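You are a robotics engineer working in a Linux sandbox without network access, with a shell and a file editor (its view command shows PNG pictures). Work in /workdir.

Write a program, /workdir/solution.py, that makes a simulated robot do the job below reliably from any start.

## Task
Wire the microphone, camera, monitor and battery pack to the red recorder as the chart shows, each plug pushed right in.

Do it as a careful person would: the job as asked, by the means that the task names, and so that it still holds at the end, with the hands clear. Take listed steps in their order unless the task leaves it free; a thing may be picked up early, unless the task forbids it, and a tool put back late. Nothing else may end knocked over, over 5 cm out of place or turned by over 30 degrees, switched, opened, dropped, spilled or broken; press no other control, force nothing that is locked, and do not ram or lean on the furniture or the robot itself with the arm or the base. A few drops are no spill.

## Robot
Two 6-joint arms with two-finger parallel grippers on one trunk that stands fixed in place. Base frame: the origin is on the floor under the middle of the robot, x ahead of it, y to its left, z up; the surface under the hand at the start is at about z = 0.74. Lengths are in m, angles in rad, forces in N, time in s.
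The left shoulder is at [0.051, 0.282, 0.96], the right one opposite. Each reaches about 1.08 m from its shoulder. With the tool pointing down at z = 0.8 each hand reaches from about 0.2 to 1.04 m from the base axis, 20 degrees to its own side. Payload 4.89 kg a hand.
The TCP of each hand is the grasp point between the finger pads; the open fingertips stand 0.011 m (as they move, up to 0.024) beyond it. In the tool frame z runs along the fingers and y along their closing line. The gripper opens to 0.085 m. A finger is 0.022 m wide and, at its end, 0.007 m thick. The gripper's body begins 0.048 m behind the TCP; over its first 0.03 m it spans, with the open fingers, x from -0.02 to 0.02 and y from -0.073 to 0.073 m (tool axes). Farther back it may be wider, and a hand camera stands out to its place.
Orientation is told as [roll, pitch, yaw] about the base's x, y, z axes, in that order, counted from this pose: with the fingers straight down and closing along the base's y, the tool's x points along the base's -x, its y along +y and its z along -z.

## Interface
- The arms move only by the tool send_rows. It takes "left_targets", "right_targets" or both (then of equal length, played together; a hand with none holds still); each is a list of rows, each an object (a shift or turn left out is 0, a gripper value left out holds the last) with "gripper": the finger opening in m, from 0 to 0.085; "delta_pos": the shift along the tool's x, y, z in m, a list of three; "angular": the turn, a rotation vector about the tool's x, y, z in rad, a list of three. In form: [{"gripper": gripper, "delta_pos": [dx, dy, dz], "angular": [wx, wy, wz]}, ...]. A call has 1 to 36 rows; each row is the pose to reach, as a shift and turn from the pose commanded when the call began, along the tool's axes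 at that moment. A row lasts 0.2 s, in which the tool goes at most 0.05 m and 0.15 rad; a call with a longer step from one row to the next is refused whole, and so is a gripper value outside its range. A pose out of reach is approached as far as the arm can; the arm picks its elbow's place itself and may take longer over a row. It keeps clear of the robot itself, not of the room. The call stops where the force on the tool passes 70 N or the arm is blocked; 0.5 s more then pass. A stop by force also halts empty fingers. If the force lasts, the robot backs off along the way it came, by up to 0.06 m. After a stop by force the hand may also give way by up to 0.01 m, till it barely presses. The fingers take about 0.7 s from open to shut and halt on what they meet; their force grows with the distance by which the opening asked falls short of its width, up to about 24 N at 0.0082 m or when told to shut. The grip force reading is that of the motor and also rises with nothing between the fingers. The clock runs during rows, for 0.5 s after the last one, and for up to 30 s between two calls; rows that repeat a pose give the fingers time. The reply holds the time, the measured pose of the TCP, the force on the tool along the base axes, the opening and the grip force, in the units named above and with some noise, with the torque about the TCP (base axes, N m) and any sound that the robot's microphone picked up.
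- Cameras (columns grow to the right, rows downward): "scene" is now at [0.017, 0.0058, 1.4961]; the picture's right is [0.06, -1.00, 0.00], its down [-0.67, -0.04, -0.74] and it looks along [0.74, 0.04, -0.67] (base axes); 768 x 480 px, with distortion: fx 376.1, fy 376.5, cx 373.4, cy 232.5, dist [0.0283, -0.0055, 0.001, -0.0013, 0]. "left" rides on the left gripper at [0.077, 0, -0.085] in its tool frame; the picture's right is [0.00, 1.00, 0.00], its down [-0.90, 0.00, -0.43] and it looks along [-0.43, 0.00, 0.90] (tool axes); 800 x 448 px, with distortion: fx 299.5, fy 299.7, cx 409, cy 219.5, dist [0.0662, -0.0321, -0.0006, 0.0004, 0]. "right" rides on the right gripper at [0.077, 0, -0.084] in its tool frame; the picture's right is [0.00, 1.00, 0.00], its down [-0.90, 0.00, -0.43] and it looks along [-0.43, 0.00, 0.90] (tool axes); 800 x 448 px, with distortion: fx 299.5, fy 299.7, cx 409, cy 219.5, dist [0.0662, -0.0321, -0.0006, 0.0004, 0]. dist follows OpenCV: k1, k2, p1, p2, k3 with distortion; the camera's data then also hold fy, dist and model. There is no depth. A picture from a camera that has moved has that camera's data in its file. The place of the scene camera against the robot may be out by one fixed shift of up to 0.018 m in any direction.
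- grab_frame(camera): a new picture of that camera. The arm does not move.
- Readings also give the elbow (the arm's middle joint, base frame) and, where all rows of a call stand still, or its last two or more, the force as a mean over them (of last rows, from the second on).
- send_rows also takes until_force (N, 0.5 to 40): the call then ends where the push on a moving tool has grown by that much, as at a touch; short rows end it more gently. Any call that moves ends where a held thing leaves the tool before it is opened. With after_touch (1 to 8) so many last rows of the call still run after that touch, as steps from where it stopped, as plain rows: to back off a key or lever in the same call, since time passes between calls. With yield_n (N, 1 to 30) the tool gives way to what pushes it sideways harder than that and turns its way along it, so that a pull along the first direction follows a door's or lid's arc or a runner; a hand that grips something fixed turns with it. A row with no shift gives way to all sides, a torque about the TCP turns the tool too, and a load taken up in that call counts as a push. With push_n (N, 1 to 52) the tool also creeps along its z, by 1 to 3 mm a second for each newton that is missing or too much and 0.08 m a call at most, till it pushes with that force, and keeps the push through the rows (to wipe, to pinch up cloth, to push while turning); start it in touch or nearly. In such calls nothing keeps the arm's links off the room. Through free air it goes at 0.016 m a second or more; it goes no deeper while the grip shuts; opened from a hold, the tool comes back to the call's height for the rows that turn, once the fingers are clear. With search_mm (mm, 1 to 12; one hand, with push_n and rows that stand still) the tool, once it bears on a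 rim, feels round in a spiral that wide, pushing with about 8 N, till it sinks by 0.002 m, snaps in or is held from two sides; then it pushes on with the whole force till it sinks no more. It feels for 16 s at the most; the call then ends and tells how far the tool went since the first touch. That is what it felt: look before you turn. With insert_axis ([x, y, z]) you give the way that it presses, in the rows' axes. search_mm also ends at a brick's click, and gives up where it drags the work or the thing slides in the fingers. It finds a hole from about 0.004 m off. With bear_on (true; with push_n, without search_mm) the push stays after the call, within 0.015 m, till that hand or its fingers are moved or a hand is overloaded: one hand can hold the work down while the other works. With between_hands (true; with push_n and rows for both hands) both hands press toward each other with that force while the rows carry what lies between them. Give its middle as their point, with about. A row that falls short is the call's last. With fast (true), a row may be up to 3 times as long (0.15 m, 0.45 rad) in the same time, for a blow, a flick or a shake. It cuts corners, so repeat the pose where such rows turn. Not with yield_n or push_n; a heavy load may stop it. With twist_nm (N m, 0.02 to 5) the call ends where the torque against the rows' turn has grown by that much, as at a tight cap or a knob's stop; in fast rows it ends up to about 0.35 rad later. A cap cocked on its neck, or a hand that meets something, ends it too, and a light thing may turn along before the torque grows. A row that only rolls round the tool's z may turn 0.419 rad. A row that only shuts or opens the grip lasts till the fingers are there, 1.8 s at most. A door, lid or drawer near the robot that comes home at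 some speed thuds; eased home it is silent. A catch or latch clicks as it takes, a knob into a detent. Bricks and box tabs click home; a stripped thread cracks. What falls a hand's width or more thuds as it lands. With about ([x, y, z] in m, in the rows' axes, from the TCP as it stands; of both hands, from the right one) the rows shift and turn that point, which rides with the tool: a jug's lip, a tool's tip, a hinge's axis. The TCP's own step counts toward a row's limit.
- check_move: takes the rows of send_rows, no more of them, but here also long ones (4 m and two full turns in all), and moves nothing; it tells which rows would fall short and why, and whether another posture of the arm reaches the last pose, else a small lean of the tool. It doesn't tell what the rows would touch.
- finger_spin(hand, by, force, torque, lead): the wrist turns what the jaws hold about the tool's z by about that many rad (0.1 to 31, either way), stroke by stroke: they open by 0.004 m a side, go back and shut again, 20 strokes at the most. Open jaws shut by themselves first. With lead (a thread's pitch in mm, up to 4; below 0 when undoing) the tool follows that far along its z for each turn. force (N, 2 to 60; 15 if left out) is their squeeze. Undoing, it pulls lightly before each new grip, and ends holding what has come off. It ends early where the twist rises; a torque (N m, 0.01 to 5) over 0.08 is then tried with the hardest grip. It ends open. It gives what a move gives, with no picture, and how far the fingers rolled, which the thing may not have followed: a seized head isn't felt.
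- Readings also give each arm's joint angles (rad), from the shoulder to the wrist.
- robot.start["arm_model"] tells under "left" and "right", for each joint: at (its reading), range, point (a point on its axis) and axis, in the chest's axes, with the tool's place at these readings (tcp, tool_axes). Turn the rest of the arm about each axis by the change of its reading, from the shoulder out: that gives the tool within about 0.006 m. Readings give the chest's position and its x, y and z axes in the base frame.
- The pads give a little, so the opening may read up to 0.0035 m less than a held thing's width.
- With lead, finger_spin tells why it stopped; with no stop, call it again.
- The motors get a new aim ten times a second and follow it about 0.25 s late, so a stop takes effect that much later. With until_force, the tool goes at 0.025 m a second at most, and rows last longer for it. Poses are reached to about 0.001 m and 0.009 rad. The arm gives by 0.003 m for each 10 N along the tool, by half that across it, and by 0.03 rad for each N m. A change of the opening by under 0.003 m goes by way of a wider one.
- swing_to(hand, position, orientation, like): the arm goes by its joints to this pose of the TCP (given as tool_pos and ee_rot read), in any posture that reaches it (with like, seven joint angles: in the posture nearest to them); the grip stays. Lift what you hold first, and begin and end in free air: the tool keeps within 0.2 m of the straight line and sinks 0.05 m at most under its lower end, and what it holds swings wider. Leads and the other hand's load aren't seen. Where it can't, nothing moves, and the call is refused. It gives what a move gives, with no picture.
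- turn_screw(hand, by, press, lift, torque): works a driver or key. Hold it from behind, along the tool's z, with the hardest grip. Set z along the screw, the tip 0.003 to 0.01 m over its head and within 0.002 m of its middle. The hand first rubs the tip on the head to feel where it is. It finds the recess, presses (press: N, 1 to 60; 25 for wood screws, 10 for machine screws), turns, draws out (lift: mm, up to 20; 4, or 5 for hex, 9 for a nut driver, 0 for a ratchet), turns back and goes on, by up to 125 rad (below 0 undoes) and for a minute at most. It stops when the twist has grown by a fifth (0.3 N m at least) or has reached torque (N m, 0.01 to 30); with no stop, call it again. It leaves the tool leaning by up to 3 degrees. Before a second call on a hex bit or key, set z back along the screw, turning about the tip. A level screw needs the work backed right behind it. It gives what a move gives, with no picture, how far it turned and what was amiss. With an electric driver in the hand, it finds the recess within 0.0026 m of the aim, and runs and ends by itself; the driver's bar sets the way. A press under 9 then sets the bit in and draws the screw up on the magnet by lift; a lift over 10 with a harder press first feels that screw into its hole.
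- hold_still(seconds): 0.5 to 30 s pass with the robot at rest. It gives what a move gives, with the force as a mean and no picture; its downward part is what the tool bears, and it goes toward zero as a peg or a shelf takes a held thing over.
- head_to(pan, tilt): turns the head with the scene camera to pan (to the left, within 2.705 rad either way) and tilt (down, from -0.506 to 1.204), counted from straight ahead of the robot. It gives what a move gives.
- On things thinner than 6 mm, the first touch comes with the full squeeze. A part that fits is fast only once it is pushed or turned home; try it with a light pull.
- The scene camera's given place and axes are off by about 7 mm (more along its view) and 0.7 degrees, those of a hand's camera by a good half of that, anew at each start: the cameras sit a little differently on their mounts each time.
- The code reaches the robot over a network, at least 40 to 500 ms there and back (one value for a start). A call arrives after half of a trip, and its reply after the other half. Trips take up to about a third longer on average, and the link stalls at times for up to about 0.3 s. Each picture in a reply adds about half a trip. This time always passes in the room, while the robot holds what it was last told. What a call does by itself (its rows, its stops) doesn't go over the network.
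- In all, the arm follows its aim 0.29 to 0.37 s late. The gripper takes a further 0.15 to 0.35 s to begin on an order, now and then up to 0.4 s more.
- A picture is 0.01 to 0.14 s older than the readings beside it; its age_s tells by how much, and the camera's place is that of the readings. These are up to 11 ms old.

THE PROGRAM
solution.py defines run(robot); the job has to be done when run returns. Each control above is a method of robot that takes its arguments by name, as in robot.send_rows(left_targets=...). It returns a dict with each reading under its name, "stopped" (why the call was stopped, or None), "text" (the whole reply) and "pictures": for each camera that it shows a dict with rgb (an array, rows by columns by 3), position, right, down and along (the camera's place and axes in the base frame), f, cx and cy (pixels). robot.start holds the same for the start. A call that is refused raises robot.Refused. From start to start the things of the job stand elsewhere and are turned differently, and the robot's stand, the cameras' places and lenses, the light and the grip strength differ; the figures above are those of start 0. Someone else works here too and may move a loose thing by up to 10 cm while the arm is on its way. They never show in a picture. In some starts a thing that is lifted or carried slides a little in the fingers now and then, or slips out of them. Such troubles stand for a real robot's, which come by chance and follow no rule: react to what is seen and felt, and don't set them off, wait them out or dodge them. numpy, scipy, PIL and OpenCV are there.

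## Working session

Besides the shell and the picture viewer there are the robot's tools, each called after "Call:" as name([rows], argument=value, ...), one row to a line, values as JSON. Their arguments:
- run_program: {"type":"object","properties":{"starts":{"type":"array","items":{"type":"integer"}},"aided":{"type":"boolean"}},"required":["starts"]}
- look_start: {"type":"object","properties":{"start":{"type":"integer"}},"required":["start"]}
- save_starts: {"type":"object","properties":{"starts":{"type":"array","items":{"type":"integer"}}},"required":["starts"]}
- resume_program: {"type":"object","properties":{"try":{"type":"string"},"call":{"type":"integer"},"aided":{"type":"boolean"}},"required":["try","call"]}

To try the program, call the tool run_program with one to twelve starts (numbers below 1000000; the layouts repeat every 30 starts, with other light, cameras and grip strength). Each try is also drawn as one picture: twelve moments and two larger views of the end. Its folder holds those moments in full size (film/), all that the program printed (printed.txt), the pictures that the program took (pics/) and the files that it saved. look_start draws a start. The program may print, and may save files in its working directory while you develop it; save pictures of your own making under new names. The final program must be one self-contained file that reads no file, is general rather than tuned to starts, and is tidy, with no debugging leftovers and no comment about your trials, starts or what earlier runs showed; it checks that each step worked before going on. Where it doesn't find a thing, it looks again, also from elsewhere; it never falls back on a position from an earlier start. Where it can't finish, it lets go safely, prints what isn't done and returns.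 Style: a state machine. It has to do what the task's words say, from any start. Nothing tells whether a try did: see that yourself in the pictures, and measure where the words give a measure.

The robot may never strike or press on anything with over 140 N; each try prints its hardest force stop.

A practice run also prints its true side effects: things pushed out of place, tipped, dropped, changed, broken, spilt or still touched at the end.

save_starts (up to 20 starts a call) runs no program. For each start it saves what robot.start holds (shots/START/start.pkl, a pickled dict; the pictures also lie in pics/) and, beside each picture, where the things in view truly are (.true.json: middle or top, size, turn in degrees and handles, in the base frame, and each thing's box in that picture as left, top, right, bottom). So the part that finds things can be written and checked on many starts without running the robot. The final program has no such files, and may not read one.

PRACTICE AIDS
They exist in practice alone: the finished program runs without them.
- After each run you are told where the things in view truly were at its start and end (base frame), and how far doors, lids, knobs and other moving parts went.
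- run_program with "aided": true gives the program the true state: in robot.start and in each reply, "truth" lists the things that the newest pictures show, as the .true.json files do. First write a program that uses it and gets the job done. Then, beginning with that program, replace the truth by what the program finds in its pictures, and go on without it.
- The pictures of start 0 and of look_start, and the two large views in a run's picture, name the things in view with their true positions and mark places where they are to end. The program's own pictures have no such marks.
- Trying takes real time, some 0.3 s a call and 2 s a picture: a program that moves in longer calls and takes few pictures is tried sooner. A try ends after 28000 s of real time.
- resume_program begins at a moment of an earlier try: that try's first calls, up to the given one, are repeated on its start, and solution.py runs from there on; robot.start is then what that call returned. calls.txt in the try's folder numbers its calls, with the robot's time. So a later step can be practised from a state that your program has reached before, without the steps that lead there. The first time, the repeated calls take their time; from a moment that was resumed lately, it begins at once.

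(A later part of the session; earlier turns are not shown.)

```bash
cd /workdir; cat src/g2_scene.py src/g3_snags.py
```

```text
# --------------------------------------------------------------------- planning

# A pose of the left hand (x, y, z, then degrees about x, y and z); the right mirrors it.
PARK = (0.58, 0.36, 1.03, 0, 0, 0)


def station(hand, values, origin=(0, 0, 0)):
    return tilted(hand, values[:3], *values[3:]).shifted(origin)


def parked_arm(hand):
    return arm_at(hand, station(hand, PARK), hand_balls(0))


@dataclass
class Move:
    """What a hand is to do with a plug: put it in a socket, or else lay it down at a spot."""
    hand: str
    colour: str
    plug: Pose
    grasp: Grasp
    cost: float = 0.0
    socket: Socket = None
    spin: float = 0.0
    spot: Pose = None

    def likeness(self, other):
        """0 for another plug or purpose, 1 for the same, and 2 if the grasp is the same too."""
        if (self.colour != other.colour or (self.socket is None) != (other.socket is None)
                or distance(self.plug.p, other.plug.p) > 0.12):
            return 0
        return 1 + int(angle_between(self.grasp.tool.R, other.grasp.tool.R) < 0.15)


def cheapest(moves):
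    return min(moves, key=lambda move: move.cost, default=None)


def least_cost(moves):
    return min((move.cost for move in moves), default=np.inf)


@dataclass
class Scene:
    """What the last look showed, and which sockets have their plugs."""
    room: Room
    plugged: dict = field(default_factory=dict)   # by socket, the turn of its plug
    doubted: list = field(default_factory=list)   # sockets whose plugs may have come loose
    cables: dict = field(default_factory=dict)    # by colour, places on the lead
    loose: dict = field(default_factory=dict)     # by colour, poses of the loose plugs

    def open_sockets(self, colour=None):
        return [socket for socket in SOCKETS
                if socket not in self.plugged and colour in (None, socket.colour)]

    def other_end(self, colour, plug):
        ends = [end for end in self.ends(colour) if distance(end, plug.p) > 0.012]
        return ends[0] if ends else plug.p - 0.3 * plug.R[:, 2]

    def obstacles(self, other_arm, colour=None, plug=None):
        """All that is in a hand's way, but for a colour's whole lead or the plug to be taken."""
        def counts(its_colour, places, reach):
            if its_colour != colour:
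                return np.ones(np.shape(places)[:-1], bool)
            return distance(places, plug.p) > reach if plug else np.zeros(np.shape(places)[:-1], bool)

        balls = [other_arm + [0, 0, 0, 0.025]]
        stem = [(0, 0, z, CABLE / 2) for z in (-0.028, -0.036, -0.044)]
        for socket, spin in self.plugged.items():
            seated = self.room.seated(socket, spin)
            if not plug or distance(seated.p, plug.p) > 0.012:
                balls.append(placed(seated, np.vstack([plug_balls(LEADS[socket.colour]), stem])))
        # Loose plugs may be brushed, as they slide aside.
        balls += [placed(other, plug_balls(LEADS[its_colour])) - [0, 0, 0, 0.003] for its_colour in LEADS
                  for other in self.loose[its_colour] if counts(its_colour, other.p, 0.012)]
        cables = [places[counts(its_colour, places, 0.13)] for its_colour, places in self.cables.items()]
        return Obstacles(self.room.boxes(), np.vstack(balls), np.vstack(cables))

    # ---- keeping up with what is seen

    def update(self, sights, pops):
        """Find the cables and loose plugs anew; gives how many plugs have left their sockets."""
        before = len(self.plugged)
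        for colour, places in find_cables(sights, self.room).items():
            self.cables[colour] = places[places[:, 3] > 0.7, :3]
            filled = [socket for socket in WIRING[colour] if socket in self.plugged]
            empty = [socket for socket in filled if not self.shows_plug(socket)]
            for socket in set(filled) - set(empty):
                places = places[distance(places[:, :3], self.room.seated(socket).p) > 0.04]
            wanted = 2 - len(filled)
            plugs = find_plugs(sights, colour, places, wanted + len(empty))
            if pops or len(plugs) > wanted:
                self.plugged = {key: spin for key, spin in self.plugged.items() if key not in empty}
            self.loose[colour] = plugs[:len(self.open_sockets(colour))]
            self.drop_strays(colour)
        return before - len(self.plugged)

    def ends(self, colour):
        seated = [self.room.seated(socket) for socket in WIRING[colour] if socket in self.plugged]
        return [plug.p for plug in seated + self.loose[colour]]

    def drop_strays(self, colour):
        """Forget specks, and places that the lead is too short to reach."""
        places = self.cables[colour]
        detour = sum(distance(places, end) for end in self.ends(colour))
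        self.cables[colour] = places[(run_lengths(places) > 0.035) & (detour < LEADS[colour].length + 0.07)]

    def shows_plug(self, socket):
        """Whether a lead of the right colour is seen to rise from a socket."""
        x, y, z = (self.cables[socket.colour] - self.room.seated(socket).p).T
        return np.any((z > -0.005) & (z < 0.08) & (np.hypot(x, y) < 0.008 + 0.35 * z))

    def all_seen(self):
        return all(len(self.loose[colour]) == len(self.open_sockets(colour)) for colour in LEADS)

    def guess_lead(self, move):
        """Until the next look, take a lead that was just moved to arch to its other end."""
        colour = move.colour
        self.cables[colour] = np.zeros((0, 3))
        if move.socket in self.plugged:
            others = [socket for socket in WIRING[colour] if socket != move.socket]
            a = self.room.seated(move.socket).p
            b = self.room.seated(others[0]).p if others[0] in self.plugged else self.other_end(colour, move.plug)
            rise = 0.15 if others[0] in self.plugged else 0.03
            t = np.linspace(0.05, 0.95, 40)[:, None]
            self.cables[colour] = a + t * t * (3 - 2 * t) * (b - a) + 3 * t * (1 - t) * (
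                (1 - t) * 0.15 + t * rise) * UP
        self.loose[colour] = []

    # ---- choosing the next move

    def tasks(self):
        """The open sockets in their order, each with the loose plug that is meant for it."""
        meant = {}
        for colour, (recorder, device) in WIRING.items():
            sockets, place = self.open_sockets(colour), self.room.mouth(device).p
            plugs = sorted(self.loose[colour], key=lambda plug: -distance(plug.p, place))
            if len(plugs) < len(sockets):
                sockets = sorted(sockets, key=lambda socket: sum(
                    distance(plug.p, self.room.mouth(socket).p) for plug in plugs))
            meant.update(zip(sockets, plugs))
        return [(socket, meant[socket]) for socket in SOCKETS if socket in meant]

    def plan(self, history):
        """The first plug in the order that can be wired well, or else brought to where it can."""
        def priced(moves, delay):
            for move in moves:
                move.cost += delay + 3 * sum(move.likeness(earlier) ** 1.3 for earlier in history)
            return moves

        moves, waiting = [], self.open_sockets()
        flat_waits = any(socket.device == "recorder" and LEADS[socket.colour].flat for socket in waiting)
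        for socket, plug in self.tasks():
            crowds = flat_waits and socket.device == "recorder" and not LEADS[socket.colour].flat
            delay = 8 * waiting.index(socket) + 15 * (socket.colour != waiting[0].colour) + 30 * crowds
            if delay < least_cost(moves):
                moves += priced(self.plan_wiring(plug, socket), delay)
            if delay + 20 < least_cost(moves):
                moves += priced(self.plan_shifts(plug, socket), delay)
        if least_cost(moves) > 2 * HOPELESS:
            raise Trouble("no loose plug is seen within reach")
        return cheapest(moves)

    def grasps(self, hand, colour, plug, other_arm, best_pitch, options):
        return grasp_options(hand, plug, (LEADS[colour].width, THICK),
                             self.obstacles(other_arm, colour, plug), best_pitch, **options)

    def plan_wiring(self, plug, socket):
        """Moves that take a plug straight to its socket."""
        colour, moves = socket.colour, []
        for hand in HANDS:
            other_arm = parked_arm(OTHER[hand])
            grasps = self.grasps(hand, colour, plug, other_arm, 45, FOR_WIRING)
            obstacles, other_end = self.obstacles(other_arm, colour), self.other_end(colour, plug)
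            insertions = {}
            for k in np.flatnonzero(grasps.cost < 50)[np.argsort(grasps.cost[grasps.cost < 50])]:
                grasp = grasps[k]
                way = tuple(grasp.held.R.round(2).flat)
                if way not in insertions:
                    insertions[way] = plan_insertion(hand, grasp, socket, self.room, obstacles, other_end)
                cost, spin = insertions[way]
                if cost < HOPELESS:
                    moves.append(Move(hand, colour, plug, grasp, grasp.cost + cost, socket, spin))
        return moves

    def plan_press(self, socket):
        """A move that takes hold of a plug in its socket, to push it home again, or None."""
        plug = self.room.seated(socket, self.plugged[socket])
        grasps = {hand: self.grasps(hand, socket.colour, plug, parked_arm(OTHER[hand]), 45, FOR_WIRING).best()
                  for hand in HANDS}
        return cheapest(Move(hand, socket.colour, plug, grasp, grasp.cost, socket, self.plugged[socket])
                        for hand, grasp in grasps.items() if grasp.cost < 50)

    def plan_shifts(self, plug, socket):
        """Moves that lay a plug, taken by its body or its cable, where it can be wired from."""
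        colour, moves = socket.colour, []
        for hand in HANDS:
            other_arm = parked_arm(OTHER[hand])
            grasps = [self.grasps(hand, colour, plug, other_arm, 80, FOR_SHIFTING).best()]
            if grasps[0].cost > 8:
                grasps += pinch_options(hand, plug, self.cables[colour],
                                        self.obstacles(other_arm, colour, plug))
            moves += [Move(hand, colour, plug, grasp, grasp.cost) for grasp in grasps if grasp.cost < 60]
        moves = sorted(moves, key=lambda move: move.cost)[:2]
        for move in moves:
            cost, move.spot = self.best_spot(move, socket)
            move.cost = 12 + 0.7 * move.cost + cost
        return [move for move in moves if move.cost < HOPELESS]

    def best_spot(self, move, socket):
        """Where to lay a plug so that it is easy to wire from there, and the cost of doing both."""
        colour, plug, kind = move.colour, move.plug, LEADS[move.colour]
        around = self.obstacles(parked_arm(OTHER[move.hand]), colour)
        other_end = self.other_end(colour, plug)
        dx, dy, swing = combinations(np.arange(-0.2, 0.21, 0.02), np.arange(-0.21, 0.22, 0.03),
                                     np.radians(range(-100, 101, 20)))
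        spots = Pose(np.column_stack([plug.p[0] + dx, plug.p[1] + dy, TABLE + THICK / 2 + 0 * dx]),
                     turn(UP, yaw_of(plug.R[:, 2]) + swing) @ frame(AHEAD, UP))
        span = distance(spots.p, other_end)
        cost = 15 * np.hypot(dx, dy) + 0.5 * np.abs(swing)
        cost += HOPELESS * (distance(spots.p, plug.p) + 0.06 * np.abs(swing) < 0.025)
        # The cable is springy: the plug stays put if it points away from the other end, well out.
        cost += 3 * (1 - np.sum(spots.R[..., 2] * unit(level(spots.p - other_end)), 1))
        cost += 15 * np.maximum(0.7 * kind.length - span, 0)
        cost += 200 * np.maximum(span - max(kind.length - 0.07, distance(plug.p, other_end)), 0)
        margin = spots.points([(0, 0, z) for z in (-0.04, -0.015, 0.015)]), 0.02
        cost += 4 * nearness(around.clearance(*margin, table=False), 0.006)
        cost += 2 * pressing(around.cable_clearance(*margin), 0.005)
        cost += HOPELESS * (spots.p[:, 0] < self.room.chart.p[0] - 0.3)
        few = np.argsort(cost)[:400]
        spots, cost = spots[few], cost[few]
        body = body_balls(kind.width + 0.009)
        cost += pose_cost(move.hand, laying(move.grasp, plug, spots), body, around)
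        retake = spots @ Pose(np.array([0.019, 0, -0.0145]), turn(LEFT, -np.pi / 4))
        rough = np.minimum(*(pose_cost(hand, retake.shifted(0.015 * AHEAD), body,
                                       self.obstacles(parked_arm(OTHER[hand]), colour)) for hand in HANDS))
        few = np.argsort(cost + rough)[:6]
        others = [other for other in self.loose[colour] if distance(other.p, plug.p) > 0.012]
        later = replace(self, cables={**self.cables, colour: np.zeros((0, 3))},
                        loose={**self.loose, colour: others})
        totals = [cost[k] + min(least_cost(later.plan_wiring(spots[k], socket)), HOPELESS) for k in few]
        return min(totals), spots[few[np.argmin(totals)]]


# ------------------------------------------------------ leads that are caught

# Ways for a held plug: ahead and outward from a snag's origin, height over the table,
# and the plug's heading in degrees from outward round toward the robot.
ROUND_CHART = [(-0.015, 0.25, 0, 25), (-0.032, 0.225, 0, 70), (-0.034, 0.195, 0, 105),
               (-0.032, 0.16, 0, 125), (-0.03, 0.12, 0.01, 135), (-0.03, 0.07, 0.01, 135),
               (-0.03, 0.2, 0.004, 40)]
OUT_OF_CHART = [(-0.015, 0.25, 0.002, 15), (-0.03, 0.242, 0.016, 30), (-0.07, 0.20, 0.02, 70),
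                (-0.11, 0.14, 0.035, 80), (-0.16, 0.07, 0.07, 80), (-0.24, 0.02, 0.09, 85),
                (-0.34, 0, 0.10, 90), (-0.46, 0, 0.10, 90)]
OUT_OF_DEVICE = [(0.01, 0.075, 0.016, -35), (0.06, 0.045, 0.02, -65), (0.09, 0, 0.04, -85),
                 (0.09, -0.06, 0.12, -90), (0.07, -0.12, 0.20, -90), (0.05, -0.16, 0.28, -90)]


@dataclass
class Snag:
    """A lead that is caught under a thing: one hand holds the thing, the other draws the lead out."""
    colour: str
    thing: str
    hand: str            # that pulls
    plug: Pose
    origin: Pose
    way: list
    holds: np.ndarray    # places at which the thing may be held, the best first
    press: float         # how far the holding hand goes on after its touch
    far_plug: Pose = None   # the other end, if it must first be led round the chart's corner


def ends_of(plugs):
    return dict(zip(HANDS, sorted(plugs, key=lambda plug: -plug.p[1])))


def device_snags(scene):
    """Leads that lie straight, and yet across a device's footprint."""
    for colour, plugs in scene.loose.items():
        if len(plugs) < 2 or distance(plugs[0].p, plugs[1].p) < LEADS[colour].length + 0.02:
            continue
        ends = ends_of(plugs)
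        line = np.linspace(ends["left"].p, ends["right"].p, 100)
        for name, pose in scene.room.devices.items():
            _, half_u, _, half_v, _ = SOLIDS[name][0]
            u, v, _ = pose.local(line).T
            under = np.minimum(half_u - np.abs(u), half_v - np.abs(v))
            if under.max() > 0.012:
                depth = (half_v - v)[under > 0]
                hand = "left" if depth[0] > depth[-1] else "right"
                corner = pose.points([(-SIDE[hand] * half_u, half_v, 0)])[0]
                origin = Pose(corner, pose.R @ turn(UP, np.pi / 2))
                yield Snag(colour, name, hand, ends[hand], origin, OUT_OF_DEVICE,
                           pose.points([(0, 0.012 - half_v, FACE[name])]), 0.004)


def chart_snags(scene, sights):
    """Leads with an end at the chart's foot and a stretch that is not seen in front of it."""
    chart, half = scene.room.chart, CHART_WIDTH / 2
    strip, shape = chart @ Pose(np.array([-half, -0.12, 0.002]), np.eye(3)), (420, 124)
    u = 0.001 * np.arange(shape[0]) - half
    for colour, plugs in scene.loose.items():
        if len(plugs) < 2 or max(chart.local(plug.p)[1] for plug in plugs) < -0.012:
            continue
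        tints, weights = 0, 1e-3
        for sight in sights:
            laid, weight = sight.view.on_plane(sight.tints[colour] / TINT_UNIT, strip, 0.001, shape)
            free, depth = lay(sight.depth, sight.view.homography(strip, 0.001), shape, cv2.INTER_NEAREST)
            tints, weights = tints + laid * weight * (depth < free), weights + weight * (depth < free)
        ends = ends_of(plugs)
        left, right = (chart.local(ends[hand].p)[0] for hand in HANDS)
        hidden = u[((tints / weights).max(0) < 0.6) & (u > left + 0.02) & (u < right - 0.02)]
        if len(hidden) < 25:
            continue
        margins = {"left": half + hidden[3], "right": half - hidden[-4]}
        both = max(margins.values()) < 0.045
        hand = "left" if both else min(margins, key=margins.get)
        holds = chart_panel(chart).points([(SIDE[hand] * across, 0.04, 0)
                                           for across in np.arange(-0.03, 0.13, 0.015)])
        yield Snag(colour, "chart", hand, ends[hand], chart @ Pose(np.zeros(3), turn(UP, np.pi / 2)),
                   OUT_OF_CHART, holds, 0.0, ends[OTHER[hand]] if both else None)


def plan_hold(hand, places, obstacles):
    """A pose for the shut fingers on one of the places, leaning away from the other hand."""
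    rank, lean, bearing, roll = combinations(range(len(places)), np.radians(range(30, 61, 5)),
                                             np.radians(range(-30, 61, 10)), np.arange(4) * np.pi / 2)
    z = np.column_stack([np.sin(lean) * np.cos(bearing), -SIDE[hand] * np.sin(lean) * np.sin(bearing),
                         -np.cos(lean)])
    poses = Pose(places[np.int32(rank)] - FINGERTIP * z, frame(z, -AHEAD) @ turn(UP, roll))
    cost = 0.3 * rank + z[:, 2] + np.abs(z[:, 1] + 0.3 * SIDE[hand])
    cost += pose_cost(hand, poses, body_balls(0), obstacles)
    cost += HOPELESS * (arm_balls(hand, poses.shifted(0.015 * z), body_balls(0))[2] < 0.003)
    if cost.min() > HOPELESS:
        raise Trouble(f"the {hand} hand finds no place to hold")
    return poses[np.argmin(cost)]


def waypoint(move, origin, point, obstacles, last):
    """A tool pose that has the held plug at a point of a way, leaning no more than it must."""
    ahead, out, height, heading = point
    side = SIDE[move.hand]
    swing = yaw_of(origin.R[:, 0]) + side * np.radians(90 + heading) - yaw_of(move.plug.R[:, 2])
    x, y, yaw = np.radians(combinations(range(-48, 49, 6), range(-48, 49, 6), range(-90, 91, 15)))
    R = (Rotation.from_rotvec(np.column_stack([x, y, 0 * x])).as_matrix() @ turn(UP, swing + yaw)
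         @ move.plug.R @ move.grasp.held.R.T)
    tips = origin.points([(ahead, side * out, height + 0.002)]) + np.outer(
        fingertip_drop(R, move.grasp.width), UP)
    poses = Pose(tips - FINGERTIP * R[..., 2], R)
    centres, radii, room = arm_balls(move.hand, poses, body_balls(move.grasp.width))
    cost = 3 * np.hypot(x, y) + np.abs(yaw) + 0.5 * angle_between(R, last.R)
    cost += nearness(obstacles.clearance(centres, radii) - 0.008, 0.006) + nearness(room - 0.004, 0.002)
    return poses[np.argmin(cost)]
```

```bash
cd /workdir; cat src/h_job.py; cat dev/dbg.py
```

```text
# ------------------------------------------------------------ the state machine

# Poses for taking pictures, given as PARK is.
SURVEY = [(0.68, 0.28, 1.02, 0, 0, 0), (0.78, 0.20, 1.0, 0, 0, 75), (0.80, 0.14, 1.0, -25, 0, 0),
          (0.87, 0.24, 1.0, 0, -25, -35), (0.82, 0.32, 1.0, 0, 0, -80), (0.66, 0.32, 1.0, 0, 22, -20)]
# These are counted from the chart's foot.
LOOKS = [(-0.18, 0.22, 1.01, -20, 5, 20), (-0.06, 0.30, 1.01, -5, -30, -85),
         (-0.30, 0.17, 1.02, -10, -25, -5)]
MORE_LOOKS = [(-0.04, 0.17, 1.0, -25, -30, -80), (-0.17, 0.36, 1.0, 0, -10, -50),
              (-0.27, 0.15, 1.0, -5, -15, -15)]
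SETBACKS = 40      # troubles and shifts of plugs, in all
SNAG_TRIES = 3
PULL_LIMIT = 30


def expect(stopped):
    if stopped:
        raise Trouble(f"a move was stopped: {stopped}")


class Job:
    """Each state is a method that does one step, checks it and returns the next state."""

    def __init__(self, robot):
        self.arms, self.rng = Arms(robot), np.random.default_rng(0)
        self.mounts = self.scene = self.move = self.snag = None
        self.snags, self.snag_tries = [], {}
        self.held = {}        # by hand, the move whose plug is in its fingers
        self.history = []     # the moves that put no plug into its socket
        self.setbacks = 0
        self.troubles = 0     # since the last move that went well

    def run(self):
        state = self.survey
        while state and self.setbacks < SETBACKS + 4:
            try:
                state = state()
            except Trouble as trouble:
                print(f"{state.__name__}: {trouble}")
                self.setbacks += 1
                self.troubles += 1
                state = self.recover
        missing = self.scene.open_sockets() if self.scene else SOCKETS
        print("Not done: " + ", ".join(map(str, missing)) if missing else "All four leads are wired.")

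    # ---- looking

    def arm(self, hand):
        return arm_at(hand, self.arms.pose(hand), hand_balls(self.arms.opening(hand)))

    def view(self, hand):
        pose = self.arms.pose(hand)
        view = View(hand, self.arms.picture(hand), pose, self.arms.opening(hand),
                    np.vstack([arm_at(hand, pose, np.zeros((0, 4))), self.arm(OTHER[hand])]))
        return view.calibrate(self.mounts[hand]) if self.mounts else view

    def tour(self, stations, origin=(0, 0, 0)):
        """Take both hands through poses high over the table, with a picture at each."""
        views = []
        for values in stations:
            aside = self.rng.uniform((-0.04, -0.02, 0), (0, 0.02, 0.02)) * (self.troubles > 1)
            paths = {hand: straight_path(self.arms.pose(hand), station(hand, values, origin + aside))
                     for hand in HANDS}
            expect(self.arms.follow(paths, opening=0.0, settle=1))
            views += [self.view(hand) for hand in HANDS]
        return views

    def read_leads(self, views):
        """Find the leads in the views; a pop that no empty socket explains puts all plugs in doubt."""
        scene, sights = self.scene, [Sight(view, self.scene.room) for view in views]
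        if scene.update(sights, self.arms.pops) < self.arms.pops:
            scene.doubted = list(scene.plugged)
        self.arms.pops = 0
        self.snags = [] if scene.plugged else [*device_snags(scene), *chart_snags(scene, sights)]

    # ---- moving

    def obstacles(self, hand, colour=None, plug=None):
        return self.scene.obstacles(self.arm(OTHER[hand]), colour, plug)

    def travel(self, hand, goal, tool, obstacles, opening=None, tether=None):
        """Go by a clear route; close to cables go by feel, and turn back if one catches."""
        arms = self.arms
        path = find_route(hand, arms.pose(hand), goal, tool, obstacles, self.rng, tether)
        if path is None:
            raise Trouble(f"no clear way for the {hand} hand")
        wary = maximum_filter1d(obstacles.cable_clearance(*arm_balls(hand, path, tool)[:2]) < 0.005, 13)
        cuts = np.unique(np.r_[0, np.flatnonzero(np.diff(wary)), len(wary) - 1])
        for first, last in zip(cuts, cuts[1:]):
            feel = {"until_force": min(4 + 2 * self.troubles, 20)} if wary[last] else {}
            stopped = arms.follow({hand: path[first:last + 1]}, opening, settle=1, **feel)
            if stopped:
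                reached = first + np.argmin(distance(path.p[first:last + 1], arms.pose(hand).p))
                arms.follow({hand: path[max(reached, 1)::-1]}, pace=0.7)
                expect(stopped)

    def travel_empty(self, hand, goal):
        if distance(self.arms.pose(hand).p, goal.p) > 0.01:
            self.travel(hand, goal, hand_balls(self.arms.opening(hand)), self.obstacles(hand))

    def carry(self, move, goal):
        kind, other_end = LEADS[move.colour], self.scene.other_end(move.colour, move.plug)
        slack = max(kind.length - 0.08, *(distance(end.p + FINGERTIP * end.R[:, 2], other_end)
                                          for end in (goal, self.arms.pose(move.hand))))
        self.travel(move.hand, goal, carrying(move.grasp, kind),
                    self.obstacles(move.hand, move.colour), tether=(other_end, slack))
        self.check_hold(move)

    def back_off(self, hand):
        """Draw an empty hand back along its fingers, as far as there is room."""
        pose = self.arms.pose(hand)
        poses = pose.shifted(-np.outer(np.arange(0, 0.061, 0.01), pose.R[:, 2]))
        centres, radii, room = arm_balls(hand, poses, body_balls(self.arms.opening(hand)))
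        gap = self.obstacles(hand).clearance(centres, radii)
        free = np.cumprod((room >= min(room[0], 0.003)) & (gap >= min(gap[0], 0.005) - 0.001))
        self.arms.line(hand, poses[free.sum() - 1], pace=0.4)

    def withdraw(self, hand):
        """Take an empty hand up to where it begins to look."""
        if self.arms.pose(hand).p[2] < 0.99:
            self.back_off(hand)
        self.travel_empty(hand, station(hand, LOOKS[0], level(self.scene.room.chart.p)))

    # ---- handling a plug

    def check_hold(self, move):
        if self.arms.opening(move.hand) < min(move.grasp.width, THICK) - 0.004:
            raise Trouble(f"the {move.colour} plug is not in the fingers")

    def reach_for(self, move):
        """Bring the open fingers before the plug, and see that it still lies there."""
        hand, grasp = move.hand, move.grasp
        self.travel(hand, grasp.tool.shifted(-STAND_OFF * grasp.tool.R[:, 2]), hand_balls(grasp.opening),
                    self.obstacles(hand, move.colour, move.plug), grasp.opening)
        plug = confirm_plug(Sight(self.view(hand), self.scene.room), move.colour, move.plug)
        if plug is None and not any(move.likeness(earlier) for earlier in self.history[-1:]):
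            raise Trouble(f"the {move.colour} plug is not where it was seen")
        if plug and grasp.width > CABLE:
            grasp.tool, move.plug = plug @ move.plug.inverse() @ grasp.tool, plug

    def close_on(self, move):
        """Put the fingers round the plug and close them."""
        arms, hand, grasp = self.arms, move.hand, move.grasp
        along = grasp.tool.R[:, 2]
        expect(arms.line_exactly(hand, grasp.tool.shifted(-0.02 * along)))
        arms.line(hand, grasp.tool, until_force=5, settle=1)
        if distance(arms.pose(hand).p, grasp.tool.p) > 0.004:
            raise Trouble("the fingers met something on their way to the plug")
        shallow = abs(grasp.roll) > 0.2 or grasp.width == CABLE
        if shallow:
            arms.grip(hand, grasp.width + 0.005)
            arms.shift(hand, -0.006 * UP, until_force=3)
        self.held[hand] = move
        for _ in range(2):
            if arms.grip(hand, 0.0) < grasp.width + 0.0007 or not shallow:
                break
            arms.grip(hand, arms.opening(hand) + 0.0035)
            arms.shift(hand, 0.005 * along, until_force=5)
        else:
            arms.grip(hand, 0.0)
        self.check_hold(move)
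        if arms.opening(hand) > LEADS[move.colour].width + 0.005:
            raise Trouble(f"the fingers hold more than the {move.colour} plug")
        grasp.held = Pose((arms.pose(hand).inverse() @ move.plug).p * [1, 0, 1], grasp.held.R)

    def learn_seat(self, move):
        """Tell from the opening how a flat plug sits in the fingers."""
        grasp, width = move.grasp, self.arms.opening(move.hand)
        flat = LEADS[move.colour].width
        if abs(width - grasp.width) > 0.005:
            grasp.held = Pose(grasp.held.p, grasp.held.R @ turn(UP, np.pi / 2))
            grasp.width = flat + THICK - grasp.width
            cost, move.spin = plan_insertion(move.hand, grasp, move.socket, self.scene.room,
                                             self.obstacles(move.hand, move.colour),
                                             self.scene.other_end(move.colour, move.plug))
            if cost > 30:
                raise Trouble(f"the {move.colour} plug sits the wrong way in the fingers")
        elif grasp.width == flat:
            askew = np.clip((width - flat) / 0.0063, 0, abs(grasp.roll)) * np.sign(grasp.roll)
            grasp.held = Pose(grasp.held.p, grasp.held.R @ turn(UP, -askew))

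    def tool_for_socket(self, height):
        move = self.move
        return (self.scene.room.seated(move.socket, move.spin) @ move.grasp.held.inverse()).shifted(height * UP)

    def put_down(self, move, goal):
        self.carry(move, goal.shifted(0.02 * UP))
        self.arms.line(move.hand, goal, until_force=4)

    def release(self, hand):
        move = self.held.pop(hand)
        self.arms.grip(hand, max(self.arms.opening(hand), move.grasp.width) + 0.01)
        self.scene.guess_lead(move)

    def drag(self, move, way):
        """Draw a held plug along a way in short steps, minding the pull."""
        arms, hand = self.arms, move.hand
        for point in way:
            start = arms.pose(hand)
            goal = waypoint(move, self.snag.origin, point, self.obstacles(hand, move.colour), start)
            path, steps = straight_path(start, goal), int(distance(start.p, goal.p) / 0.05) + 1
            for step in range(1, steps + 1):
                arms.line(hand, path[40 * step // steps], pace=0.35)
                self.check_hold(move)
                if arms.force(hand) > PULL_LIMIT:
                    raise Trouble(f"the {move.colour} lead is stuck fast")

    # ---- the states

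    def survey(self):
        """Calibrate the cameras and find the devices, the chart and the leads."""
        self.mounts = self.scene = None
        views = self.tour(SURVEY)
        self.mounts, features = find_mounts(views)
        views = [view.calibrate(self.mounts[view.hand]) for view in views]
        devices = {name: locate(views, name, on_table(0.83, -0.03, -np.pi / 2), (0.55, 0.2))
                   for name in FACE}
        self.scene = Scene(Room(find_chart(views, features, devices["recorder"]), devices))
        self.read_leads(views)
        return self.choose if self.scene.all_seen() else self.look

    def look(self):
        """Find the devices, the cables and the loose plugs as they are now."""
        room, views = self.scene.room, []
        for stations in (LOOKS, MORE_LOOKS):
            views += self.tour(stations, level(room.chart.p))
            for name, pose in room.devices.items():
                room.devices[name] = locate(views, name, pose, (0.13, 0.13))
            self.read_leads(views)
            if self.scene.all_seen():
                break
        return self.choose

    def choose(self):
        """Pick the next plug, the hand for it and the way to hold it."""
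        scene = self.scene
        self.move = self.snag = None
        if self.setbacks >= SETBACKS:
            return self.finish
        while scene.doubted and not self.move:
            socket = scene.doubted.pop()
            self.move = scene.plan_press(socket) if socket in scene.plugged else None
        if self.move:
            return self.press_again
        if not scene.open_sockets():
            return self.finish
        for snag in self.snags:
            tries = self.snag_tries.get((snag.colour, snag.thing), 0)
            if tries < SNAG_TRIES:
                self.snag, self.snag_tries[snag.colour, snag.thing] = snag, tries + 1
                return self.take_caught
        self.move = scene.plan(self.history)
        return self.take

    def take(self):
        """Take the plug and lift it."""
        move = self.move
        self.travel_empty(OTHER[move.hand], station(OTHER[move.hand], PARK))
        self.reach_for(move)
        self.close_on(move)
        expect(self.arms.shift(move.hand, 0.03 * UP, pace=0.4))
        self.check_hold(move)
        if not move.socket:
            return self.lay_down
        if LEADS[move.colour].flat:
            self.learn_seat(move)
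        return self.aim

    def aim(self):
        """Carry the plug over its socket, and see from close by where the socket is."""
        move, room = self.move, self.scene.room
        name = move.socket.device
        self.carry(move, self.tool_for_socket(HOVER))
        pose, fit = find_device([self.view(move.hand)], name, room.devices[name], (0.13, 0.13))
        if fit > DEVICE_FIT:
            before, room.devices[name] = room.mouth(move.socket), pose
            if distance(room.mouth(move.socket).p, before.p) > 0.015:
                raise Trouble(f"the {name} has moved")
        return self.insert

    def insert(self):
        """Feel the plug into its socket and push until it snaps home."""
        arms, move = self.arms, self.move
        above = self.tool_for_socket(LEADS[move.colour].tip + 0.008)
        for search in (4, 6):
            expect(arms.line_exactly(move.hand, above, pace=0.6))
            for push in (16, 20):
                if arms.feel_down(move.hand, push, search):
                    self.scene.plugged[move.socket] = move.spin
                    return self.let_go
                self.check_hold(move)
            pops = arms.pops
            arms.shift(move.hand, (above.p[2] + 0.005 - arms.pose(move.hand).p[2]) * UP, pace=0.3)
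            arms.pops = pops
        raise Trouble(f"the {move.socket} did not go in")

    def press_again(self):
        """Take hold of a plug that may have come loose in its socket, and push it home."""
        move = self.move
        self.travel_empty(OTHER[move.hand], station(OTHER[move.hand], PARK))
        self.reach_for(move)
        self.close_on(move)
        if self.arms.feel_down(move.hand, 16, 2):
            self.scene.doubted = []
        return self.let_go

    def lay_down(self):
        """Put the held plug on the table at the spot that was chosen for it."""
        move = self.move
        self.put_down(move, laying(move.grasp, move.plug, move.spot))
        self.history.append(move)
        self.setbacks += 1
        return self.let_go

    def let_go(self):
        """Open the fingers and draw the hand back and up."""
        hand, self.move, self.troubles = self.move.hand, None, 0
        self.release(hand)
        self.withdraw(hand)
        return self.survey if self.snag else self.look

    def plan_pull(self, hand, plug, other_arm, pitch):
        colour = self.snag.colour
        grasps = self.scene.grasps(hand, colour, plug, other_arm, pitch, FOR_SHIFTING)
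        moves = [Move(hand, colour, plug, grasps[k], grasps.cost[k]) for k in np.argsort(grasps.cost)[:30]]
        for move in moves:
            move.cost += 3 * sum(move.likeness(earlier) for earlier in self.history)
        if least_cost(moves) > HOPELESS:
            raise Trouble(f"the caught {colour} lead is out of reach")
        return cheapest(moves)

    def take_caught(self):
        """Take the plug by which a caught lead is to be drawn out."""
        snag, other = self.snag, OTHER[self.snag.hand]
        self.move = move = self.plan_pull(snag.hand, snag.plug, parked_arm(other), 90)
        socket = next(socket for socket, plug in self.scene.tasks() if plug is snag.plug)
        _, move.spot = self.scene.best_spot(move, socket)
        self.travel_empty(other, station(other, PARK))
        self.reach_for(move)
        self.close_on(move)
        move.grasp.tool = self.arms.pose(move.hand).shifted(0.001 * UP)
        self.arms.line(move.hand, move.grasp.tool)
        return self.lead_round if snag.far_plug else self.hold_thing

    def lead_round(self):
        """While one hand anchors its end, the other works the far end out along the chart's foot."""
        arms, snag = self.arms, self.snag
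        hand = OTHER[snag.hand]
        far = self.plan_pull(hand, snag.far_plug, self.arm(snag.hand), 105)
        self.reach_for(far)
        self.close_on(far)
        anchor = arms.pose(snag.hand)
        slack = abs(snag.origin.local(anchor.p + FINGERTIP * anchor.R[:, 2])[1]) - CHART_WIDTH / 2 - 0.022
        arms.shift(snag.hand, -SIDE[snag.hand] * slack * snag.origin.R[:, 1], until_force=3)
        self.drag(far, ROUND_CHART)
        self.release(hand)
        self.back_off(hand)
        return self.hold_thing

    def hold_thing(self):
        """Set the free hand's shut fingers on the thing under which the lead is caught."""
        arms, snag = self.arms, self.snag
        hand = OTHER[snag.hand]
        hold = plan_hold(hand, snag.holds, self.obstacles(hand))
        along = hold.R[:, 2]
        self.travel(hand, hold.shifted(-0.04 * along), hand_balls(0), self.obstacles(hand), 0.0)
        if not arms.line(hand, hold.shifted(0.012 * along), until_force=6) and arms.force(hand) < 2:
            raise Trouble(f"the {snag.thing} was not felt")
        if snag.press:
            arms.shift(hand, snag.press * along, pace=0.1)
        return self.draw_out

    def draw_out(self):
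        """Pull the lead out from under the thing that the other hand holds."""
        snag, move = self.snag, self.move
        other = OTHER[move.hand]
        self.arms.line(move.hand, move.grasp.tool, pace=0.4)
        self.drag(move, snag.way)
        if self.arms.force(move.hand) > 5:
            raise Trouble(f"the {snag.colour} lead is still caught")
        self.snag_tries[snag.colour, snag.thing] = SNAG_TRIES
        self.scene.cables[snag.colour] = np.zeros((0, 3))
        self.back_off(other)
        self.travel_empty(other, station(other, PARK))
        return self.lay_down

    def recover(self):
        """After trouble: put back what is held, get clear and look anew."""
        arms = self.arms
        if self.move:
            self.history.append(self.move)
        self.move = None
        if not self.scene:
            return self.survey
        for hand, move in reversed(list(self.held.items())):
            if arms.opening(hand) > 0.002 and distance(arms.pose(hand).p, move.grasp.tool.p) > 0.005:
                try:
                    self.put_down(move, move.grasp.tool)
                except Trouble:
                    arms.shift(hand, (TABLE - arms.pose(hand).p[2]) * UP, until_force=4)
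            self.release(hand)
        for hand in sorted(HANDS, key=lambda hand: -arms.pose(hand).p[2]):
            self.withdraw(hand)
        return self.survey if self.snag else self.look

    def finish(self):
        """Take both hands clear; a plug that pops meanwhile is seen to."""
        for hand in HANDS:
            self.travel_empty(hand, station(hand, PARK))
        return self.look if self.arms.pops and self.setbacks < SETBACKS else None


def run(robot):
    Job(robot).run()

# ======== development only
import pickle,time,os
np.set_printoptions(precision=3,suppress=True,linewidth=200)
_T0=time.time(); _N=[0]; _J=[None]; _CAP=3600; _STOP=None; _ALL=[s for p in WIRING.values() for s in p]; RELIEF=0.01
class _Abort(BaseException): pass
def _mm(v): return np.round(1000*np.asarray(v),1)
def _save(name,obj):
    _N[0]+=1; pickle.dump(obj,open(f'{_N[0]:03d}_{name}.pkl','wb'))
def _plain(o):
    if isinstance(o,Pose): return ('P',np.array(o.p),np.array(o.R))
    if isinstance(o,Socket): return ('S',_ALL.index(o))
    if isinstance(o,dict): return {_plain(k):_plain(v) for k,v in o.items()}
    if isinstance(o,(list,set)): return [_plain(v) for v in o]
    if isinstance(o,(Room,Scene,Mount,Move,Grasp,Snag)): return ('O',type(o).__name__,_plain(o.__dict__))
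    return o
def _unplain(o):
    if isinstance(o,tuple) and o and isinstance(o[0],str):
        if o[0]=='P': return Pose(o[1],o[2])
        if o[0]=='S': return _ALL[o[1]]
        if o[0]=='O':
            x=object.__new__(globals()[o[1]]); x.__dict__.update(_unplain(o[2]))
            if o[1]=='Scene' and isinstance(x.plugged,list): x.plugged={s:0.0 for s in x.plugged}; x.doubted=[]
            return x
    if isinstance(o,dict): return {_unplain(k):_unplain(v) for k,v in o.items()}
    if isinstance(o,list): return [_unplain(v) for v in o]
    return o
class _Robot:
    def __init__(s,r): s.r=r; s.start=r.start; s.Refused=r.Refused; s.calls=0; s.pics=[]; s.heard=[]
    def send_rows(s,**k):
        s.calls+=1; o=s.r.send_rows(**k)
        h='left' if 'left_targets' in k else 'right'; st=(o['stopped'] or '').replace('; the commanded pose is now the measured one','')[:95]
        if o.get('heard'): s.heard.append(o['heard'])
        _F.write(f"{s.calls} t{o.get('clock',0):.0f} {h[0]} n{len(k[h+'_targets'])} {' '.join(f'{a[:5]}={b}' for a,b in k.items() if 'targ' not in a and 'axis' not in a)} p{_mm(o[h+'_tool_pos'])} F{np.array(o[h+'_ft_force']).round(1)} T{np.linalg.norm(o[h+'_ft_torque']):.2f} w{o[h+'_gripper_width']:.4f} {(o.get('heard') or '').upper()} {st} {[v for a,v in o.items() if 'went' in a] or ''}\n"); _F.flush()
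        return o
    def grab_frame(s,camera):
        s.calls+=1; o=s.r.grab_frame(camera=camera); p=dict(o['pictures'][camera]); p['rgb']=cv2.imencode('.jpg',np.asarray(p['rgb'],np.uint8),[1,98,cv2.IMWRITE_JPEG_SAMPLING_FACTOR,cv2.IMWRITE_JPEG_SAMPLING_FACTOR_444])[1]
        if o.get('heard'): _log('HEARD AT PICTURE',o['heard'])
        s.pics.append((camera,p,{k:v for k,v in _J[0].arms.reading.items() if k not in('pictures','text','truth','arm_model')},o.get('truth'))); return o
def _log(*a): _F.write(' '.join(str(x) for x in a)+'\n'); _F.flush()
def _truth(r,name):
    T={tuple(t['centre']) for p in r.pics for t in (p[3] or []) if t['name']==name}; return np.array(list(T)).reshape(-1,3)
def _wrap(name):
    f=getattr(Job,name)
    def g(self):
        if name=='choose' and time.time()-_T0>_CAP: print('TIME CAP'); raise _Abort
        if name=='take' and _STOP=='snags': raise _Abort
        r=self.arms.robot; r.pics=[]; t=time.time(); c=time.process_time(); before=_plain(dict(mounts=self.mounts,scene=self.scene,move=self.move,snag=self.snag,history=self.history,calls=r.calls,reading={k:v for k,v in self.arms.reading.items() if k not in('pictures','text','truth','arm_model')}))
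        _log(f'== {name} (call {r.calls})')
        try: return f(self)
        except Trouble as e: _log('TROUBLE',e); print(f'[{_N[0]+1}]',end=' '); raise
        finally:
            _save(name,dict(before=before,after=_plain(dict(mounts=self.mounts,scene=self.scene,move=self.move,snag=self.snag)),pics=r.pics)) if r.pics or name in('choose','let_go','recover') else None
            m=self.move; sc=self.scene
            if name in('choose','take_caught') and m: _log('   plan',m.hand,m.colour,m.socket or ('shift',_mm(m.spot.p-m.plug.p) if m.spot else '',m.spot.R[:,2].round(1) if m.spot else ''),f'cost {m.grasp.cost:.1f}/{m.cost:.1f} pitch {np.degrees(np.arccos(m.grasp.held.R[2,2])):.0f} roll {np.degrees(m.grasp.roll):.0f} plug',_mm(m.plug.p),m.plug.R[:,2].round(2),'w',m.grasp.width)
            if name in('look','survey') and sc and sc.loose:
                for col in LEADS:
                    T=_truth(r,col+' plug')
                    _log('  ',col,len(sc.cables[col]),'in',2-len(sc.open_sockets(col)),[(_mm(p.p).round().tolist(),round(float(np.degrees(np.arcsin(p.R[2,2])))),round(float(np.degrees(np.arcsin(p.R[2,1])))),_mm(min(T-p.p,key=np.linalg.norm)).round().tolist() if len(T) else '') for p in sc.loose[col]])
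                if self.snags: _log('   snags',[(s.colour,s.thing,s.hand,bool(s.far_plug)) for s in self.snags])
                if sc.doubted: _log('   DOUBTED',len(sc.doubted))
            if name=='aim' and m and m.socket:
                P=self.arms.pose(m.hand)@m.grasp.held; T=_truth(r,m.colour+' plug'); k=LEADS[m.colour]
                _log('   inhand err',_mm(min(P.local(T),key=np.linalg.norm)-[0,0,(k.tip-RELIEF)/2]) if len(T) else '','mouth moved',_mm(sc.room.mouth(m.socket).p-_unplain(before['scene']).room.mouth(m.socket).p))
            _log(f'   {name} took {time.time()-t:.0f}s cpu {time.process_time()-c:.0f}s file {_N[0]}')
    g.__name__=name; setattr(Job,name,g)
for _n in ('survey','look','choose','take','aim','insert','press_again','lay_down','let_go','recover','finish','take_caught','lead_round','hold_thing','draw_out'):
    if hasattr(Job,_n): _wrap(_n)
_fd=find_device
def find_device(views,name,*a):
    o=_fd(views,name,*a)
    if len(views)==1 or o[1]<0.3: _log('   device',name,len(views),round(o[1],2))
    return o
def run(robot):
    global _F
    _F=open('log.txt','w'); r=_Robot(robot); j=_J[0]=Job(r)
    try: j.run()
    except _Abort: pass
    finally: print('plugged',len(j.scene.plugged) if j.scene else None,'setbacks',j.setbacks,'calls',r.calls,[h for h in r.heard if h!='snap'],f'real {time.time()-_T0:.0f}s cpu {time.process_time():.0f}s')
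```

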